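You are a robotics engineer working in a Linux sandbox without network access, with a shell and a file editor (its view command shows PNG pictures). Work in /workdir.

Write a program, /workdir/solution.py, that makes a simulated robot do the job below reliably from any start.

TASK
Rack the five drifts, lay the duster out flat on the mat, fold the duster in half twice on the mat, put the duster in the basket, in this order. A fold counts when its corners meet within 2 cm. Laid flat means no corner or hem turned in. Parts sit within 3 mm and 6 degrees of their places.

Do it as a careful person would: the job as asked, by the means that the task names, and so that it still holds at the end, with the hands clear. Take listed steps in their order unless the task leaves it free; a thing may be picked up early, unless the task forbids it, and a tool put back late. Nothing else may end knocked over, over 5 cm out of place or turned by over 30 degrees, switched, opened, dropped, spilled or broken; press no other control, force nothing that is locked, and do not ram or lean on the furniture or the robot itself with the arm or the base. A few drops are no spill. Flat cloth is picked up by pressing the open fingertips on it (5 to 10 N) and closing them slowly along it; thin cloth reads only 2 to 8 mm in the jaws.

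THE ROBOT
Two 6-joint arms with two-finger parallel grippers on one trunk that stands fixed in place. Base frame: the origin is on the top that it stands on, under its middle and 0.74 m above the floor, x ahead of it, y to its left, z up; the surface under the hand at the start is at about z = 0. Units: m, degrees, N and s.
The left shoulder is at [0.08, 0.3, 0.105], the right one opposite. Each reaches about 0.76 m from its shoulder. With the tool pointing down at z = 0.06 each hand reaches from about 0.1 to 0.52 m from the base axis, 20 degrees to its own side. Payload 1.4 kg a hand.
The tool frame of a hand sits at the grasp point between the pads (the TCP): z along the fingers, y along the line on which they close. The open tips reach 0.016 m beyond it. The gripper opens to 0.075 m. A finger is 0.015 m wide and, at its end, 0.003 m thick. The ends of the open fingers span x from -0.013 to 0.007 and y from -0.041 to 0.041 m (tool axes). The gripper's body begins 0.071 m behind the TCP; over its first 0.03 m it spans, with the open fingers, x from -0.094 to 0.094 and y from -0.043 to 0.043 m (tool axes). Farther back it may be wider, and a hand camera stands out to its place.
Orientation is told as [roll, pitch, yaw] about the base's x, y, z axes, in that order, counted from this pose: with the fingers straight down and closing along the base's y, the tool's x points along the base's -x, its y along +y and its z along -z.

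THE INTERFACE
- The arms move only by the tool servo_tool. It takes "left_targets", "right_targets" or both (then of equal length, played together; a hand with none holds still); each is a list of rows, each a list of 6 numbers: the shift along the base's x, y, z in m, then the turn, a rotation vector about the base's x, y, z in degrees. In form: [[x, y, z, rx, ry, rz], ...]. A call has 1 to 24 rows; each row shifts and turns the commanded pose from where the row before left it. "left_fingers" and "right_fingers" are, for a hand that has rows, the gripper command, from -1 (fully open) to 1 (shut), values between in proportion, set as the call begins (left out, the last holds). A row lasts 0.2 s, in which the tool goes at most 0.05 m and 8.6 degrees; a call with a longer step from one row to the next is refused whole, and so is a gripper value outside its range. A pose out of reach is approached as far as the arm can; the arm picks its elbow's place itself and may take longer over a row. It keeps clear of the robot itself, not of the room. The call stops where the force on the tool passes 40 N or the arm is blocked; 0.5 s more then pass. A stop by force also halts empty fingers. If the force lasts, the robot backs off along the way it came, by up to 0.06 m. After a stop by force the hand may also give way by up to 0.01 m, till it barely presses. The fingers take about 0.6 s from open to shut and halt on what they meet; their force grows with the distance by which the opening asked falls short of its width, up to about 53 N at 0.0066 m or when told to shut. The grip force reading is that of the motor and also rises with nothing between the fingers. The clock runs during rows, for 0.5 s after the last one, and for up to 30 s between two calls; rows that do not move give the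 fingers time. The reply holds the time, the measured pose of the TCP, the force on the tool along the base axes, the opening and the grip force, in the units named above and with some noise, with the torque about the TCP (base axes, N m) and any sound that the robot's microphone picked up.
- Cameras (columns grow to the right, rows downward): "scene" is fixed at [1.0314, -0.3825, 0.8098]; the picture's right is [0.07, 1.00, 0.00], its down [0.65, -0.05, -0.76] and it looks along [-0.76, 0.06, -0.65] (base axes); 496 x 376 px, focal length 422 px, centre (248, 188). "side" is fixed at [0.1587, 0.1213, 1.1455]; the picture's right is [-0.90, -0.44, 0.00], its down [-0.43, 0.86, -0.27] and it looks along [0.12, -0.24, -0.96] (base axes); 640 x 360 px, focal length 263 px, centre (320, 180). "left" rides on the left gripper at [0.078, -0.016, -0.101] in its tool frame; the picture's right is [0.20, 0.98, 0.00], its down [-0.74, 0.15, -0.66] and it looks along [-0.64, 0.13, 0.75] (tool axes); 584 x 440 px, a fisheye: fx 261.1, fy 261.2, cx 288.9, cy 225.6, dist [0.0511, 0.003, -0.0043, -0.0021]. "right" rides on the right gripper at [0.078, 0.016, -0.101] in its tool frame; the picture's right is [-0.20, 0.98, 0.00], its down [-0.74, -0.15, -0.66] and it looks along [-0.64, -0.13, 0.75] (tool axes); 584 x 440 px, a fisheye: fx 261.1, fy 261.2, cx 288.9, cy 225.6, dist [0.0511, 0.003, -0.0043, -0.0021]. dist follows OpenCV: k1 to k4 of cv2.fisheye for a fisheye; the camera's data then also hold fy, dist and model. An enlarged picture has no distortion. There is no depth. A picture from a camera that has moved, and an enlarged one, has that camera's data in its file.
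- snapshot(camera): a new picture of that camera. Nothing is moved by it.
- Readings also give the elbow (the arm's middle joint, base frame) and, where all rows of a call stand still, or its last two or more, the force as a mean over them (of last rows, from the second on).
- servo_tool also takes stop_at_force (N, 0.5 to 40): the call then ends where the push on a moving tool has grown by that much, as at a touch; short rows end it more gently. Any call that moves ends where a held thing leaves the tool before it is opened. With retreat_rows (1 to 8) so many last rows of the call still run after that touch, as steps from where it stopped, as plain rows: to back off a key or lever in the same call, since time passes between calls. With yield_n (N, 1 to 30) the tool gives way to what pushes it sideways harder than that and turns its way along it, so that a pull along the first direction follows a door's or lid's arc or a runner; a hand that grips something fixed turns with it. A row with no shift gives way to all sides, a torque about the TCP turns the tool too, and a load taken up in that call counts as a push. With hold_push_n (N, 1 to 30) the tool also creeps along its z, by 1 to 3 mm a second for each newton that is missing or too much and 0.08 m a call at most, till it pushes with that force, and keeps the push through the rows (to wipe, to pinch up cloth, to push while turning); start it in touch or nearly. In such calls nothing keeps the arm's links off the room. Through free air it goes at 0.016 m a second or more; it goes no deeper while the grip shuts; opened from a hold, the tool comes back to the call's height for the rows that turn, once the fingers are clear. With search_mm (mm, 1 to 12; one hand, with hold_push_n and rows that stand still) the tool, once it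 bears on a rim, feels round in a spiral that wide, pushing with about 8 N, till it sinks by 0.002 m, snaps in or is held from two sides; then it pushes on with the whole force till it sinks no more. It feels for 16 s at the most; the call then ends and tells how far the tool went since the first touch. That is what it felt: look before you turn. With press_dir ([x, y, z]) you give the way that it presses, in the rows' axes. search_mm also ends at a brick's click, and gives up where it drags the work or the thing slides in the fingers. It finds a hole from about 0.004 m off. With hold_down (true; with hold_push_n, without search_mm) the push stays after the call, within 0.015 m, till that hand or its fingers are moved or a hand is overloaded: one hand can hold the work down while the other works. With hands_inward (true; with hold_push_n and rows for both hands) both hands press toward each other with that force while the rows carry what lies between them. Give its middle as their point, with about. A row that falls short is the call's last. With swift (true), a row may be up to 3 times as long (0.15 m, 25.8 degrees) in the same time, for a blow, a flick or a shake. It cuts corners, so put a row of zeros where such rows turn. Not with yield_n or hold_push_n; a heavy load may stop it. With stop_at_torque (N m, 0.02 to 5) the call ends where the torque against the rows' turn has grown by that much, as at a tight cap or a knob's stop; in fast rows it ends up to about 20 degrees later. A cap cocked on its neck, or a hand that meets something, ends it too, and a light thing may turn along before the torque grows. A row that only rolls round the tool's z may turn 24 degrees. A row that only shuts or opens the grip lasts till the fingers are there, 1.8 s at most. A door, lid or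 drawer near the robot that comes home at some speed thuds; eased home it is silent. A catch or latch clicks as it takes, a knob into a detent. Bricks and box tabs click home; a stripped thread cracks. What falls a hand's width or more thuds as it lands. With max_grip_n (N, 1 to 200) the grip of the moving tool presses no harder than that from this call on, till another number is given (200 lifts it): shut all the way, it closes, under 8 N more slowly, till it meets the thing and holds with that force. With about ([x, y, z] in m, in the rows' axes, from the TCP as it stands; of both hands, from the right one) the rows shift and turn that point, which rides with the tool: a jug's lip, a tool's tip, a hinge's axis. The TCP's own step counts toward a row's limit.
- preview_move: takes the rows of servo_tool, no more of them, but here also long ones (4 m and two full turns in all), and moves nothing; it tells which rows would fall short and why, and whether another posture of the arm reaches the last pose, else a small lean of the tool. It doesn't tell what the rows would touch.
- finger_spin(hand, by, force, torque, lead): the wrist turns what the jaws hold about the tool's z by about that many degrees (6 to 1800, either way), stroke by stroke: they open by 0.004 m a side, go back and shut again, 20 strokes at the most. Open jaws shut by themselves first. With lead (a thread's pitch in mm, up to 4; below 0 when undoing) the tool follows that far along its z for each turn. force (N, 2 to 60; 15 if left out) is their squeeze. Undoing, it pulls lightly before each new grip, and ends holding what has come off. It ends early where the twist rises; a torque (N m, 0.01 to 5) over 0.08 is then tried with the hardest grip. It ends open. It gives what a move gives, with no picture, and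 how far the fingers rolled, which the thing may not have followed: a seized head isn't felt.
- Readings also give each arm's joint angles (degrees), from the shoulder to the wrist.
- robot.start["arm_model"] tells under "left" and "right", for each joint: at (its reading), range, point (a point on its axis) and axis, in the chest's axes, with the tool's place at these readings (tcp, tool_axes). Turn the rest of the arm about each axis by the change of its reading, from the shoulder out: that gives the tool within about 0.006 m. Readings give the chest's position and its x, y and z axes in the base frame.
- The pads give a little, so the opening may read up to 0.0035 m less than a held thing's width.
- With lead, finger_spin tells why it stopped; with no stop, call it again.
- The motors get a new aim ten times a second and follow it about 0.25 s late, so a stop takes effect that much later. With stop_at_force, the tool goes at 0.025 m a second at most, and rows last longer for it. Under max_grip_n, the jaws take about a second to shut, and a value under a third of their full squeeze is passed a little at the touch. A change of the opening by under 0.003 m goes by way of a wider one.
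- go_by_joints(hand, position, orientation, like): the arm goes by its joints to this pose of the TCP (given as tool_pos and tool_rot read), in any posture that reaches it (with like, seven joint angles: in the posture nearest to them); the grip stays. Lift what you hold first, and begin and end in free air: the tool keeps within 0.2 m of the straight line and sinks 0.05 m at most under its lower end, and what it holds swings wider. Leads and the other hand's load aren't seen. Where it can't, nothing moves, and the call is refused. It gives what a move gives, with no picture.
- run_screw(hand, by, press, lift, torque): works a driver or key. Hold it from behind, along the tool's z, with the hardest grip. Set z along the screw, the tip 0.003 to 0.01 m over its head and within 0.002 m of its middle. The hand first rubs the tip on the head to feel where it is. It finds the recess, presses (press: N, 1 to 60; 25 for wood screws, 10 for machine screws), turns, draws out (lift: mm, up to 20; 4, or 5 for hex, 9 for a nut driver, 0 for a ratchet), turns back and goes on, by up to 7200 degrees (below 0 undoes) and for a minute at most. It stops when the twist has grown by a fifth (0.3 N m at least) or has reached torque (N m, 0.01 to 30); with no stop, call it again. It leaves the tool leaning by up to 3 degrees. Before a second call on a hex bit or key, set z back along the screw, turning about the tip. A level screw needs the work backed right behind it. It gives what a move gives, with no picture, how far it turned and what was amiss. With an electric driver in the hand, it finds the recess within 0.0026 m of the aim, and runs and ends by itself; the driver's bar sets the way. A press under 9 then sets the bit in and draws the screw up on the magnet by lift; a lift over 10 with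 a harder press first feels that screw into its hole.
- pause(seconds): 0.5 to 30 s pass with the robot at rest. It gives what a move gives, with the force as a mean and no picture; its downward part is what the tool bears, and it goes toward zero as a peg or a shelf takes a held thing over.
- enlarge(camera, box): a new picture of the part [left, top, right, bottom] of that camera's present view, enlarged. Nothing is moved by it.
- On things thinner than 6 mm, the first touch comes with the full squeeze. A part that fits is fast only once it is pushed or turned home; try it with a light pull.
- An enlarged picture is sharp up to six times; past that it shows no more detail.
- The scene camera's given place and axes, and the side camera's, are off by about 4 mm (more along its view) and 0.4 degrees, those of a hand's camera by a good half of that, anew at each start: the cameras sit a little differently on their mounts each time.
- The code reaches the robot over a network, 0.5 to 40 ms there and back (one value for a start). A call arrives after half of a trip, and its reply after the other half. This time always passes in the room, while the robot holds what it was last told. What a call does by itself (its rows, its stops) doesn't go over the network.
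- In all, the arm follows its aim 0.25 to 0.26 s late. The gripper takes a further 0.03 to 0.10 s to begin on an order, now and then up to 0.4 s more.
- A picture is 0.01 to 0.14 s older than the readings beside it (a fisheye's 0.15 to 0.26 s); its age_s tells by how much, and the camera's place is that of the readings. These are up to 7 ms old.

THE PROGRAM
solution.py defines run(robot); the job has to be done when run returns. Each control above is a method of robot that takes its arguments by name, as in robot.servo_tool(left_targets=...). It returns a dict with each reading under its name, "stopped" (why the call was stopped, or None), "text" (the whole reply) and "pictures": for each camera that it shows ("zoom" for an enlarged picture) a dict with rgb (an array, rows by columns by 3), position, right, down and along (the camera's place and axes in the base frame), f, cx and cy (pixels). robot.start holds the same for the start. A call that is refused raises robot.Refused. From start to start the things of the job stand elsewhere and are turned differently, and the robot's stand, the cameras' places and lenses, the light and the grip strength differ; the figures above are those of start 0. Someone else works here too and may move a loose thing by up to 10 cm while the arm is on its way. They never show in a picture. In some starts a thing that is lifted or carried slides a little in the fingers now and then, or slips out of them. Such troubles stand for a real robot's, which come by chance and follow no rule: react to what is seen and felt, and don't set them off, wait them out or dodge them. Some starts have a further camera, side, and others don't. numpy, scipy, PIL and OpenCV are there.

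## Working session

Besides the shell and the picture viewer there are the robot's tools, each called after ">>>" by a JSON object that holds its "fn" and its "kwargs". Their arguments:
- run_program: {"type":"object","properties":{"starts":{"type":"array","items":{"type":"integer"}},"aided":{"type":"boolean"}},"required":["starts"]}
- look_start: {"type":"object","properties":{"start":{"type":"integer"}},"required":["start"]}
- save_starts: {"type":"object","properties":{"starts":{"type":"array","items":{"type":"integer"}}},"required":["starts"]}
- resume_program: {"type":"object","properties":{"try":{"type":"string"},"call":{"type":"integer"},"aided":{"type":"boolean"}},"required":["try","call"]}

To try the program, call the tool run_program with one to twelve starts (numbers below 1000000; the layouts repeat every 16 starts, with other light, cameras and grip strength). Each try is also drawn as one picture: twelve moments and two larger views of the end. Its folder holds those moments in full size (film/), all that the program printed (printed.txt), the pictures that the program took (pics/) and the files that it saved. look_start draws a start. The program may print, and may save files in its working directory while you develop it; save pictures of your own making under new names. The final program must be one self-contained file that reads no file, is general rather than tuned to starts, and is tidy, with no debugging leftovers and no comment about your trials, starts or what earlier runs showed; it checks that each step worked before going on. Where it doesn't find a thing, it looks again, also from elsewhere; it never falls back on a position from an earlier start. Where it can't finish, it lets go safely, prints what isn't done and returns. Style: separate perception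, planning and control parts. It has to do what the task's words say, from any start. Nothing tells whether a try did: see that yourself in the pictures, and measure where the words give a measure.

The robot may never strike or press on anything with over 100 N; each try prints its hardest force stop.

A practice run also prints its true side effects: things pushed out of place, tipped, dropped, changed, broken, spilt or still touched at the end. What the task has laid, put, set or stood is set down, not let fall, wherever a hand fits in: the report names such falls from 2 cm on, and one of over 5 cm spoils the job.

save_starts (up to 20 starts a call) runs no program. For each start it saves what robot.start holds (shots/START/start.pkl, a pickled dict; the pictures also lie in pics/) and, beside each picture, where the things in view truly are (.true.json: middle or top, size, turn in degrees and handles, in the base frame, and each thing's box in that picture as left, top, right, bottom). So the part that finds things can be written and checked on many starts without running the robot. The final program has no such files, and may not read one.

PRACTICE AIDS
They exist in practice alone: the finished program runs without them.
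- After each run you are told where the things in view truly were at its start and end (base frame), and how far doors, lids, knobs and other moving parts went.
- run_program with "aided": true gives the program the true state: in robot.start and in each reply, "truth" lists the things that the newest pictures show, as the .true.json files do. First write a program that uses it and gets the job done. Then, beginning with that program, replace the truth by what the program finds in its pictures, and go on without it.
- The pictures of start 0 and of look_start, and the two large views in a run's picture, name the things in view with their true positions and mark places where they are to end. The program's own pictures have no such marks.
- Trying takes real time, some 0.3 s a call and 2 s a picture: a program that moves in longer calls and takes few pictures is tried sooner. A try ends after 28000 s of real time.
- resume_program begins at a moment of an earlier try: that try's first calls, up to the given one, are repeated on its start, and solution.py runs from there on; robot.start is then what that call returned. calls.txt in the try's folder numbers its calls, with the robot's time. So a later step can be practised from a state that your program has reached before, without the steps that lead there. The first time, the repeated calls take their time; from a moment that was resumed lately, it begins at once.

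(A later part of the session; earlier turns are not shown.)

```bash
cd /workdir && ls src exp && wc -l src/*.py
```

```text
exp:
c1.py
c2.py
d1.py
devlib.py
e1.py
e10.py
e11.py
e12.py
e2.py
e3.py
e4.py
e5.py
e6.py
e7.py
e8.py
e9.py
f1.py
f2.py
g0.py
g1.py
gg.py
h0.py
h1.py
h2.py
h3.py
h4.py
h5.py
h6.py
k0.py
k1.py
lib0.py
m0.py
m1.py
n1.py
n2.py
n3.py
n4.py
p1.py
r0.py
r1.py
v0.py
v1.py
w0.py
w1.py
w2.py
w3.py
w4.py
w5.py

src:
10_geometry.py
20_views.py
30_mat.py
40_drifts.py
45_duster.py
60_paths.py
62_drift_plans.py
64_cloth_plans.py
70_control.py
80_racking.py
82_duster.py
90_run.py
   239 src/10_geometry.py
   154 src/20_views.py
   240 src/30_mat.py
   206 src/40_drifts.py
   202 src/45_duster.py
   136 src/60_paths.py
   105 src/62_drift_plans.py
   297 src/64_cloth_plans.py
   194 src/70_control.py
   162 src/80_racking.py
   250 src/82_duster.py
    21 src/90_run.py
  2206 total
```

```bash
cd /workdir && cat src/64_cloth_plans.py
```

```text
# ======================================================================================
# Planning: how to hold and lay the duster
# ======================================================================================

LOOKOUT = {RIGHT: [-47, -40, 112, 79, 74, 105], LEFT: [43, 0, 70, 65, 57, 58]}
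STROKE_YAW = {RIGHT: 30.0, LEFT: -10.0}
RELEASE_HEIGHT = 0.012
FOOT_SPARE = 0.145
# For the point midway between the hands: x and y from the flat duster's place, z, and the fingers' forward lean.
COURSES = {
    "diagonal": [(0.176, 0.0, 0.245, 0), (0.146, 0.0, 0.2, 0), (0.066, 0.0, 0.15, 0), (-0.054, 0.0, 0.05, 0), (-0.104, 0.0, RELEASE_HEIGHT, 0)],
    "edge": [(-0.07, -0.005, 0.31, 0), (-0.05, -0.005, 0.28, 0), (0.055, 0.0, 0.21, 0), (0.185, 0.015, 0.07, 0), (0.226, 0.02, 0.03, 0)],
    "hem": [(-0.045, -0.005, 0.28, 0), (-0.025, -0.005, 0.255, 0), (0.07, 0.0, 0.19, 0), (0.185, 0.015, 0.07, 0), (0.218, 0.02, 0.03, 0)],
    "fold": [(0.18, 0.0, 0.15, 0), (0.165, 0.0, 0.125, 10), (0.1, 0.0, 0.09, 20), (0.005, 0.0, 0.04, 30), (-0.022, 0.0, RELEASE_HEIGHT, 30)],
}
FOLD_LEAD = 0.002
TRAIL_START, TRAIL_BEARING = np.array([0.21, 0.05]), -155.0


def lookout(hand, mat):
    """A pose from which the hand's camera overlooks the mat."""
    aside = mat.frame.centre[1] - FOOT[RIGHT][1] + 0.02 if hand == LEFT else 0.0
    return tool_pose(hand, LOOKOUT[hand]).moved(np.array([0.0, aside, 0.0]))


def flat_place(mat):
    """Where the duster is to lie flat: at the mat's far edge, ahead of the right arm's foot."""
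    play = (mat.size - DUSTER_SIDE) / 2 - [0.0, 0.002]
    return np.clip(FOOT[RIGHT] + [1.0, 0.02], mat.frame.centre - play, mat.frame.centre + play)


class Grip(NamedTuple):
    """How a hand pinches the cloth at a tip of its outline."""
    tip: Tip
    pose: Pose
    opening: float
    cost: float

    @property
    def yaw(self):
        return bearing(self.pose.axes[:, 1]) - 90

    @property
    def spot(self):
        return self.pose.at(TIP)[:2]


def grip_at(hand, tip, other, aim):
    """The best pinch at a tip: where the arm can, and always at a straight side, the jaws close along the rim.

    `other` is the other hand's pose; `aim` is the yaw that suits the move to come.
    """
    off, lean, _ = box_points(range(0, 360, 10 if tip.cover < 0.5 else 180), range(-20, 41, 5), (0,)).T
    yaw, askew = bearing(tip.inward) + off, np.abs(wrap(off, 180)) / 90
    spots = tip.point + column(0.022 + 0.009 * askew) * tip.inward
    options = Pose.placing(TIP, at_height(spots, CLOTH_LEVEL + 0.0001 * np.abs(lean)), attitude(yaw, lean))
    cost = (30 * (hardship(hand, options) + hardship(hand, options.moved(0.03 * UP)) + crowding({hand: options, OTHER[hand]: other}))
            + 70 * askew + 0.7 * np.abs(lean) + 0.1 * sideways(hand, options) + 0.3 * np.abs(wrap(yaw - aim)))
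    best = cost.argmin()
    return Grip(tip, options.item(best), 0.055 + 0.017 * askew[best], cost[best])


def grips_at(tips, mat, aims):
    """The best pinches of both hands at once, each at its tip."""
    pairs = []
    for first, second in (HANDS, HANDS[::-1]):
        grip = grip_at(first, tips[first], lookout(second, mat).moved(UP), aims[first])
        pairs.append({first: grip, second: grip_at(second, tips[second], grip.pose, aims[second])})
    return min(pairs, key=cost_of)


def cost_of(grips):
    return sum(grip.cost for grip in grips.values())


def holding_at(hand, xy, z, yaw, lean=0.0, towards=0.0):
    return holding_pose(hand, at_height(xy, z), leaning(lean, towards) @ attitude(yaw))


def set_lower(hand, pose, z):
    """The pose that has the fingertips no higher than z, and the hand upright enough to keep off the table."""
    lean = np.degrees(np.arccos(np.clip(-pose.axes[2, 2], -1, 1)))
    return holding_pose(hand, np.minimum(pose.at(TIP), [np.inf, np.inf, z]), leaning(min(30 - lean, 0), bearing(pose.axes[:, 2])) @ pose.axes)


class Move(NamedTuple):
    """A way to move the duster: pinches, then stretches of stations, each a pose for every hand that holds."""
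    kind: str
    grips: dict
    stretches: list


def tip_to_draw(outline, passed_over, mat, basket, random):
    """The tip that is most likely a corner and can be pinched, unless it is near the point to be passed over."""
    def doubt(tip):
        hindered = (max(0.16 - length(tip.point - FOOT[RIGHT]), 0.0) + max(tip.point[0] - mat.table_rim + 0.03, 0.0)
                    + max(0.045 - abs(basket.beyond(tip.point + 0.022 * tip.inward)), 0.0))
        return (tip.cover - 0.5 * length(tip.point - outline.middle) + 0.02 * random.normal()
                + 0.3 * (length(tip.point - passed_over) < 0.08) + 10 * hindered)

    return min([*outline.tips, Tip(outline.middle, unit(FOOT[RIGHT] - outline.middle))], key=doubt)


def drawing_out(tip, mat):
    """The move that hangs the duster from one tip and trails it across the mat, which draws out the opposite corner."""
    start, end = mat.frame.centre + [0.15, -0.33], mat.frame.centre + [0.01, 0.17]
    yaw = max(bearing(start - end), arm_bearing(RIGHT, end) - 100)
    grip = grip_at(RIGHT, tip, lookout(LEFT, mat), bearing(tip.inward))
    above = (grip.spot + mat.frame.centre + [0.15, -0.1]) / 2
    up = [(above, 0.25, (wrap(grip.yaw) + yaw) / 2), (start + [0.0, 0.1], 0.42, yaw), (start, 0.45, yaw)]
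    down = [(start + share * (end - start), z, yaw) for share, z in ((0.08, 0.37), (0.45, 0.16), (0.85, 0.04), (1.0, RELEASE_HEIGHT))]
    return Move("tip", {RIGHT: grip}, [[{RIGHT: holding_at(RIGHT, *station)} for station in way] for way in (up, down)])


def swivel_for(left, right):
    """The turn that brings two points side by side before the robot."""
    return wrap(90 - bearing(left - right))


def laying(kind, grips, span, place):
    """The move that hangs the duster between both hands and trails it onto the mat along the course of its kind."""
    left, right = grips[LEFT].spot, grips[RIGHT].spot
    swivel, middle, apart = swivel_for(left, right), (left + right) / 2, length(left - right)

    def station(centre, z, lean=0.0, share=1.0):
        half = heading(90 - (1 - share) * swivel) * min(span, apart + share * (span - apart)) / 2
        return {hand: holding_at(hand, centre - MIRROR[hand] * half, z, grip.yaw + share * swivel, lean) for hand, grip in grips.items()}

    top, *rest = np.array(COURSES[kind]) + np.append(place, [0, 0])
    up = [station(middle + share * (top[:2] - middle), rise * top[2], 0.0, share) for share, rise in ((0.2, 0.45), (0.6, 0.85), (1.0, 1.0))]
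    return Move(kind, grips, [up, [station(point[:2], *point[2:]) for point in rest]])


def best_grips(pairs, mat):
    """The best pinches at one of these pairs of tips, each given as left, right and an extra cost; or None."""
    options = []
    for left, right, extra in pairs:
        swivel = swivel_for(left.point, right.point)
        if abs(swivel) < 70 and max(left.point[0], right.point[0]) < mat.table_rim - 0.01:
            grips = grips_at({LEFT: left, RIGHT: right}, mat, {LEFT: -60 - swivel, RIGHT: -30 - swivel})
            if cost_of(grips) < 250:
                options.append((cost_of(grips) + extra, grips))
    return min(options, key=lambda option: option[0], default=(0, None))[1]


def span_of(grips):
    return length(grips[LEFT].spot - grips[RIGHT].spot)


def laying_by_diagonal(outline, mat):
    """The move that lays the duster as a triangle, held by two opposite corners, or None."""
    grips = best_grips([(left, right, 0) for left, right in itertools.permutations(outline.tips, 2)
                        if length(left.point - right.point) > 0.365 and max(left.cover, right.cover) < 0.36], mat)
    return grips and laying("diagonal", grips, min(span_of(grips) + 0.015, 0.385), mat.frame.centre + [0.053, 0.012])


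def laying_by_edge(outline, mat):
    """The move that opens a triangle, held by one of its ends and by the upper layer at its apex, or None."""
    apex, pairs = outline.tip_towards(0), []
    crossing = outline.corner_crossing(apex.point, bearing(-apex.inward))
    for end in outline.tips if crossing else []:
        bend, misfit = outline.bend_between(apex, end), length(apex.point - end.point) - DUSTER_SIDE
        if -0.07 < misfit < 0.025 and end.cover < 0.36 and bend < 0.03:
            pair = crossing.corner.deeper(0.032), end
            pairs.append((*sorted(pair, key=lambda tip: -tip.point[1]), 4000 * bend + 2000 * abs(misfit)))
    grips = best_grips(pairs, mat)
    return grips and laying("edge", grips, min(span_of(grips) + 0.003, 0.265), flat_place(mat))


def laying_by_hem(outline, mat):
    """The move that lays an open duster anew, held at both sides just behind its far hem, or None."""
    left, right = outline.tip_towards(45).point, outline.tip_towards(-45).point
    along = unit(left - right)

    def side_tip(corner, inward):
        behind = corner + (0.04 + max(corner[0] - mat.table_rim + 0.04, 0.0)) * across(along)
        return Tip(outline.nearest_inside(behind, 0.02) - 0.02 * inward, inward)

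    grips = best_grips([(side_tip(left, -along), side_tip(right, along), 0)], mat) if 0.22 < length(left - right) < 0.34 else None
    return grips and laying("hem", grips, min(span_of(grips) + 0.003, 0.27), flat_place(mat))


def since(history, *kinds):
    """The moves that came after the last one of these kinds."""
    return list(itertools.takewhile(lambda kind: kind not in kinds, reversed(history)))


def next_laying(outline, history, mat):
    """The move with both hands that opens the duster further after moves of these kinds, or None."""
    if history[-1] == "fold" or outline.area > 0.6 and since(history, "tip", "diagonal", "fold").count("hem") < 3:
        return laying_by_hem(outline, mat)
    if history[-1] == "diagonal":
        return laying_by_edge(outline, mat)
    return laying_by_diagonal(outline, mat)


def is_to_be_drawn_back(outline, history, mat):
    """Whether the duster hangs over the table's rim, or lies open but not yet on the mat."""
    strokes = since(history, "edge", "hem")
    if outline.area < 0.45 or strokes not in ([], ["back"], ["back", "back"]) or mat.beyond(outline.rim).max() < 0.016:
        return False
    return not strokes or outline.area > 0.95 or outline.rim[:, 0].min() > mat.table_rim - DUSTER_SIDE + 0.015


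def pressing(spots, resting):
    """The poses in which these hands press their shut fingertips on the cloth, each at its spot."""
    paths = steered({hand: [holding_pose(hand, spot, attitude(STROKE_YAW[hand]))] for hand, spot in spots.items()}, resting)
    return {hand: path[0] for hand, path in paths.items()}


def drawing_back(outline, mat):
    """Where the hands press on a duster that lies too far out, and where they draw it, which it follows with some lag.

    They keep away from a corner that is turned in and from the right arm's foot, and draw the hem taut between them.
    """
    frame = Frame(outline.middle, outline.yaw())
    low, high = np.percentile(frame.to_local(outline.rim), [5, 95], axis=0)
    frame.centre = frame.to_base([low[0] + DUSTER_SIDE / 2, (low[1] + high[1]) / 2])
    starts, ends = {}, {}
    for hand in HANDS:
        side = np.array([0.0, -MIRROR[hand]])
        missing = length(outline.rim - frame.to_base(DUSTER_SIDE / 2 * (side - [1.0, 0.0]))).min()
        starts[hand] = outline.nearest_inside(frame.to_base([-0.112, 0.0] + np.clip(0.145 - 1.5 * missing, 0.07, 0.125) * side), 0.028)
        ends[hand] = flat_place(mat) + frame.to_local(starts[hand]) + 0.008 * side
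    ahead, aside = ends[RIGHT] - FOOT[RIGHT]
    short = max(np.sqrt(max(FOOT_SPARE ** 2 - aside ** 2, 0.0)) - ahead, -0.012)
    return starts, {hand: end + [short, 0.0] for hand, end in ends.items()}


def first_fold(outline, mat):
    """The move that lifts a flat duster by the middles of two sides and lays the hanging halves on each other, or None."""
    frame, tips = Frame(outline.middle, outline.yaw()), {}
    for hand in HANDS:
        crossing = outline.crossing_near(frame.to_base([0.0, -MIRROR[hand] * CHECK]), frame.yaw)
        if crossing is None:
            return None
        start, outward = crossing.point + FOLD_LEAD * crossing.ways[0], -MIRROR[hand] * crossing.ways[1]
        tips[hand] = Tip(start + outline.extent(start, outward) * outward, -outward).deeper(0.003)
    grips = grips_at(tips, mat, {LEFT: -90, RIGHT: -90})
    return laying("fold", grips, span_of(grips) + 0.003, flat_place(mat))


def rim_balls(basket):
    return np.insert(at_height(rectangle_rim(basket.frame, basket.size, 12)[0], basket.top - 0.01), 3, 0.015, axis=1)


def at_neck(neck):
    """The pose in which the right hand's fingertips stand on the mat at both sides of a neck."""
    return within_reach(RIGHT, Pose.placing(TIP, at_height(neck.centre, CLOTH_LEVEL), attitude(neck.yaw)))


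def making_way(xy, right, basket):
    """The pose in which the left hand goes on holding the crease at xy and leaves most room for the right hand."""
    lean, towards, yaw = box_points(range(35, 61, 5), range(-70, 1, 10), range(-120, -89, 10)).T
    options = Pose.placing(TIP, at_height(xy, 0.022), leaning(lean, towards) @ attitude(yaw, 0 * yaw))
    cost = (awkwardness(LEFT, options, 0.0, rim_balls(basket)) + 0.5 * (lean - yaw)
            - 5000 * np.minimum(gap_between_arms({LEFT: options, RIGHT: right}), ARM_SPARE + 0.006))
    return options.item(cost.argmin())


def holding_end(right, apart, z, ahead=0.0):
    """The station in which the hands hold the end of the halved duster, with the left one at `apart` from the right one."""
    towards, lean = bearing(-apart), 15 * unit(apart) + ahead * across(unit(-apart))
    return {LEFT: holding_at(LEFT, right + apart, max(z, 0.032), towards - 90, 35, towards),
            RIGHT: holding_at(RIGHT, right, z, towards + 50, length(lean), bearing(lean))}


def trailing_end(left, right, span, mat):
    """Stretches that hang the halved duster by the end held at these points, and trail its other end over the mat."""
    start, swivel = flat_place(mat) + TRAIL_START, wrap(TRAIL_BEARING - 90 - bearing(left - right))

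    def station(xy, z, share=1.0):
        return holding_end(xy, span * heading(TRAIL_BEARING - 90 - (1 - share) * swivel), z)

    return [[station(right + way * (start - right), z, share) for way, z, share in ((0.2, 0.14, 0.4), (0.6, 0.27, 0.8), (1, 0.305, 1))],
            [station(start + way * heading(TRAIL_BEARING), z) for way, z in ((0.015, 0.27), (0.135, 0.2), (0.275, 0.14))]]


def doubling_back(corner, span):
    """Stations that bring the held end back over the trailed end, whose upper layer has its open corner here.

    They come in low, which keeps the cloth taut; the hands draw together, so that neither pulls on the other.
    """
    goal = corner + [-0.013, -0.002]
    return [holding_end(goal + way * heading(TRAIL_BEARING), (span - slack) * heading(TRAIL_BEARING - 90), z, ahead)
            for way, z, ahead, slack in ((0.14, 0.115, 8, 0.0), (0.08, 0.065, 20, 0.002), (0.035, 0.032, 28, 0.004), (0.0, 0.018, 28, 0.006))]


def stowing(neck, basket):
    """Stations that draw the folded duster, held at this neck, over the basket's rim and along a diagonal of it."""
    diagonal = Frame(basket.frame.centre, 45 + wrap(basket.frame.yaw, 90))
    way = [(neck.centre + [-0.02, 0.04], 0.05, neck.yaw - 25)]
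    way += [(np.maximum(diagonal.to_base(place), [0.15, -np.inf]), z, diagonal.yaw + turned) for place, z, turned in (
        ([-0.18, -0.04], 0.085, 40), ([-0.1, 0.01], 0.085, 15), ([0.0, 0.008], 0.075, 0), ([0.07, 0.0], 0.05, 0), ([0.09, 0.0], 0.02, 0))]
    return [{RIGHT: holding_at(RIGHT, *station)} for station in way]
```

```bash
cd /workdir && cat src/82_duster.py src/90_run.py
```

```text
# ======================================================================================
# The job: the duster
# ======================================================================================

PINCH_PUSH = {"hold_push_n": 8, "press_dir": [0, 0, -1]}
STROKE_PUSH = {"hold_push_n": 6, "press_dir": [0, 0, -1]}
STROKE_STOOP = 1.5
CARRY = 0.14
MOST_ATTEMPTS, MOST_MOVES = 8, 24


class Dusting:
    """Lays the duster flat on the mat, folds it twice and puts it in the basket."""

    def __init__(self, rig, mat, rack):
        self.rig, self.mat, self.rack = rig, mat, rack
        self.random = np.random.default_rng(0)
        self.views, self.basket = [], None
        self.holding, self.history = set(), ["start"]

    def run(self):
        for _ in range(MOST_ATTEMPTS):
            try:
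                self.stow(self.fold_again(self.fold(self.flatten())))
                return
            except Mishap as mishap:
                print(f"The duster: {mishap}.")
                self.free_hands()
        raise GiveUp("the duster would not stay folded")

    # ---------------------------------------------------------------- looking

    def glance(self, reach=0.25):
        """The duster's outline as the cameras show it from where they are, or None."""
        middle = at_height(self.mat.frame.centre + [0.04, reach - 0.25], 0.0)
        self.views = [self.rig.look_closer(camera, middle, reach) for camera in self.rig.fixed] + list(map(self.rig.look, HANDS))
        return find_duster(self.views, self.mat, self.rack)

    def outline(self):
        return need(self.glance(), "it was lost from sight")

    def survey(self):
        """Finds the basket and the duster's outline, with both hands out of the way."""
        rig = self.rig
        for left, right, reach in ((lookout(LEFT, self.mat), lookout(RIGHT, self.mat), 0.25),
                                   (overlooking(LEFT, 20), overlooking(RIGHT, 35), 0.42),
                                   (lookout(LEFT, self.mat), overlooking(RIGHT, -30), 0.42)):
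            rig.withdraw({LEFT: left, RIGHT: right})
            outline = self.glance(reach)
            self.basket = find_basket(self.views + list(map(rig.look, rig.fixed)), self.mat)
            if self.basket and outline and outline.tips and (reach > 0.25 or self.mat.beyond(outline.middle) < 0):
                return outline
        raise GiveUp("the duster was not found" if self.basket else "the basket was not found")

    def check_unmoved(self, outline):
        view = self.rig.look_closer(next(iter(self.rig.fixed)), at_height(outline.middle, 0.0), 0.28)
        need(not has_moved(self.views[0], view, self.mat), "it is not where it was")

    # ---------------------------------------------------------------- handling

    def holds(self, hand):
        return 0.0004 < self.rig.opening(hand) < 0.02

    def hover_over(self, poses, opening):
        need(self.rig.travel({hand: within_reach(hand, pose.moved(0.045 * UP)) for hand, pose in poses.items()}, opening), "the way was blocked")
        for hand in poses:
            self.rig.look(hand)

    def touch_down(self, poses, opening=None):
        self.rig.line(shifted(poses, 0.015 * UP), opening=opening)
        self.rig.settle(shifted(poses, 0.013 * UP), within=0.003, tries=2)
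        need(self.rig.line(shifted(poses, -0.004 * UP), speed=CREEP, free=False), "the hand did not get down to it")

    def shut_on_cloth(self, hands):
        """Presses the open fingertips down and shuts them along the cloth."""
        self.rig.hold(hands, rows=5, **PINCH_PUSH)
        self.rig.hold(hands, rows=6, opening=0.0, **PINCH_PUSH)
        self.holding.update(hands)
        self.lift(hands, 0.025, opening=0.0)

    def lift(self, hands, height, opening=None):
        goals = {hand: self.rig.pose(hand).moved(height * UP) for hand in hands}
        self.rig.line(goals, opening=opening)
        self.rig.settle(goals, within=0.012, tries=2)

    def pinch(self, grips, outline):
        """Takes hold of the cloth; a hand that misses tries once more, a little farther in."""
        self.hover_over({hand: grip.pose for hand, grip in grips.items()}, JAW_SPAN)
        self.check_unmoved(outline)
        for deeper in (0.0, 0.007):
            poses = {hand: grip.pose.moved(at_height(deeper * grip.tip.inward, 0.0)) for hand, grip in grips.items()}
            self.touch_down(poses, {hand: grips[hand].opening + deeper for hand in poses})
            self.shut_on_cloth(poses)
            grips = {hand: grip for hand, grip in grips.items() if not self.holds(hand)}
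            if not grips:
                return
        raise Mishap("the fingers missed it")

    def carry(self, *stretches):
        for stations in stretches:
            need(self.rig.line(*stations, speed=CARRY, opening=0.0), "the move was cut short")
            need(all(map(self.holds, self.holding)), "it slipped out of the fingers")

    def release(self, hands, opening=0.05):
        """Opens the fingers just above the cloth and draws them back."""
        rig = self.rig
        poses = {hand: rig.pose(hand) for hand in hands}
        rig.hold(poses, rows=2, opening={hand: min(opening, 0.016 / (abs(pose.axes[2, 1]) + 1e-3)) for hand, pose in poses.items()})
        back = {hand: pose.moved(0.01 * UP - 0.025 * pose.axes[:, 2]) for hand, pose in poses.items()}
        rig.line(back, shifted(back, 0.03 * UP), speed=2 * CREEP)
        self.holding -= set(poses)

    def free_hands(self):
        """Lowers whatever the hands still hold onto the mat and opens them."""
        rig = self.rig
        self.holding = set(filter(self.holds, self.holding))
        tips = {hand: rig.pose(hand).at(TIP) for hand in self.holding}
        if not tips:
            return
        middle = np.mean(list(tips.values()), axis=0)
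        if middle[2] > 0.07 or middle[0] > self.mat.table_rim - 0.05:
            for hand in set(HANDS) - self.holding:
                rig.travel({hand: lookout(hand, self.mat)}, opening=JAW_SPAN)
            above = shifted({hand: rig.pose(hand) for hand in tips}, max(0.12 - middle[2], 0.0) * UP)
            rig.line(above, shifted(above, at_height(flat_place(self.mat) + [0.03, 0.03] - middle[:2], 0.0)))
        for z, speed in ((0.05, SLOW), (0.025, CREEP)):
            rig.line({hand: set_lower(hand, rig.pose(hand), z) for hand in tips}, speed=speed)
        self.release(tips)

    def press(self, spots):
        poses = pressing({hand: at_height(spot, CLOTH_LEVEL) for hand, spot in spots.items()}, self.rig.poses())
        self.hover_over(poses, 0.01)
        self.touch_down(poses)
        self.rig.hold(poses, rows=6, **STROKE_PUSH)

    def pat(self, hand, spot):
        """Flattens what a pinch has raised."""
        self.press({hand: spot})
        self.lift([hand], 0.05)

    def stroke(self, starts, ends):
        """Presses shut fingertips on the cloth and draws it along the mat, each hand from its start to its end.

        The soft wrists lag behind; they catch up as the fingers are slowly taken off.
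        """
        rig = self.rig
        self.press(starts)
        goals = pressing({hand: rig.pose(hand).at(TIP) + at_height(ends[hand] - starts[hand], 0.0) for hand in starts}, rig.poses())
        paths = steered({hand: straight(hand, rig.pose(hand), goal, count=10) for hand, goal in goals.items()}, rig.poses())
        if rig.move({hand: [stooping(hand, pose, STROKE_STOOP) for pose in path] for hand, path in paths.items()}, 2 * CREEP, free=False, onward=True):
            rig.move({hand: [stooping(hand, path[-1], sign * STROKE_STOOP) for sign in (1, -1)] for hand, path in paths.items()},
                     CREEP / 6, free=False, onward=True)
        self.lift(starts, 0.05)

    def gather(self, neck):
        """Shuts the right hand round all the layers at a neck, which it first looks at closely. Returns the neck that it took."""
        self.hover_over({RIGHT: at_neck(neck)}, JAW_SPAN)
        view = self.rig.look_closer(RIGHT, at_height(neck.centre, CLOTH_LEVEL), 0.08)
        neck = need(find_duster([view], self.mat, self.rack, CLOTH_LEVEL + 0.004), "it is not where it was").neck(neck.yaw)
        self.touch_down({RIGHT: at_neck(neck)})
        self.shut_on_cloth([RIGHT])
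        need(self.holds(RIGHT), "the fingers missed its corner")
        return neck

    # ---------------------------------------------------------------- the steps

    def let_hang(self):
        """Lets the held hem fall open over the table's rim, provided that enough lies on the table to bear it."""
        self.release([RIGHT])
        self.rig.travel({RIGHT: lookout(RIGHT, self.mat)}, opening=JAW_SPAN)
        outline = self.glance()
        need(outline and outline.area * np.mean(outline.cells[:, 0] < self.mat.table_rim - 0.12) > 0.11, "too little of it lies on the table")
        self.release([LEFT])

    def flatten(self):
        """Moves the duster until it lies flat on the mat. Returns its outline."""
        history, passed_over = self.history, np.full(2, np.inf)
        for _ in range(MOST_MOVES):
            outline = self.survey()
            if is_spread(outline) and self.mat.beyond(outline.rim).max() < 0.016 + 0.007 * history[-3:].count("back"):
                return outline
            try:
                if is_to_be_drawn_back(outline, history, self.mat):
                    history.append("back")
                    self.stroke(*drawing_back(outline, self.mat))
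                    continue
                move = (next_laying(outline, history, self.mat)
                        or drawing_out(tip_to_draw(outline, passed_over, self.mat, self.basket, self.random), self.mat))
                history.append(move.kind)
                passed_over = move.grips[min(move.grips)].spot
                self.pinch(move.grips, outline)
                self.carry(*move.stretches)
                passed_over = self.rig.pose(min(move.grips)).at(TIP)[:2]
                if passed_over[0] > self.mat.table_rim:
                    self.let_hang()
                else:
                    self.release(move.grips)
            except Mishap as mishap:
                print(f"The duster: {mishap}.")
                self.free_hands()
        raise GiveUp("the duster would not lie flat")

    def fold(self, flat):
        """Folds the flat duster in half; the left hand keeps its hold on the crease. Returns the outline."""
        rig, move = self.rig, need(first_fold(flat, self.mat), "its middle was not found")
        self.history.append(move.kind)
        self.pinch(move.grips, flat)
        self.carry(*move.stretches)
        self.release([RIGHT])
        rig.withdraw({RIGHT: lookout(RIGHT, self.mat)})
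        outline = self.outline()
        need(is_halved(outline), "the first fold is not true")
        aside = {LEFT: making_way(rig.pose(LEFT).at(TIP), at_neck(outline.neck(45.0)), self.basket)}
        self.carry([aside])
        rig.settle(aside, within=0.004)
        return self.outline()

    def fold_again(self, halved):
        """Hangs the halved duster by one end, trails the other one and brings the two together. Returns the outline."""
        self.history.append("second fold")
        rig, neck = self.rig, self.gather(halved.neck(45.0))
        left, right = (rig.pose(hand).at(TIP)[:2] for hand in HANDS)
        span = length(left - neck.centre) - 0.003
        self.carry(*trailing_end(left, right, span, self.mat))
        corner = self.outline().outermost(TRAIL_BEARING + 135)
        stations = doubling_back(corner, span)
        self.carry(stations)
        rig.look(RIGHT)
        rig.settle(stations[-1], within=0.003)
        for hand in HANDS:
            self.release([hand], 0.022)
        self.survey()
        self.pat(RIGHT, corner - 0.035 * heading(TRAIL_BEARING + 135))
        outline = self.survey()
        need(is_quartered(outline), "the second fold is not true")
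        return outline

    def stow(self, quartered):
        """Takes the folded duster by the corner where all its layers are joined, and lays it in the basket."""
        neck = self.gather(quartered.neck(TRAIL_BEARING + 295))
        self.rig.withdraw({LEFT: overlooking(LEFT, 45)})
        self.carry(stowing(neck, self.basket))
        self.release([RIGHT], 0.025)
        self.rig.withdraw({RIGHT: lookout(RIGHT, self.mat)})
        views = (self.rig.look_closer(camera, at_height(self.basket.frame.centre, 0.0), 0.17) for camera in (*self.rig.fixed, RIGHT))
        outlines = filter(None, (find_duster([view], self.mat, self.rack, 0.015) for view in views))
        need(any(is_quartered(outline) and self.basket.beyond(outline.rim).max() < 0.01 for outline in outlines),
             "it does not lie folded in the basket")


# ======================================================================================
# The job as a whole
# ======================================================================================


def run(robot):
    rig, steps, undone = Rig(robot), [], ["racking the drifts", "folding the duster and putting it in the basket"]
    try:
        rack = search_for(rig, Rack, FOOT[RIGHT] + [0.18, -0.3], 0.24, (-88, -40, -65))
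        steps.append(Racking(rig, rack))
        steps[-1].run()
        undone.pop(0)
        steps.append(Dusting(rig, search_for(rig, Mat, FOOT[RIGHT] + [0.16, 0.05], 0.35, (-47, 0, 30)), rack))
        steps[-1].run()
        print("Done: the drifts are racked and the folded duster lies in the basket.")
    except (GiveUp, Mishap, robot.Refused) as trouble:
        print(f"Not done: {' and '.join(undone)} ({trouble}).")
        for step in steps[-1:]:
            step.free_hands()
```

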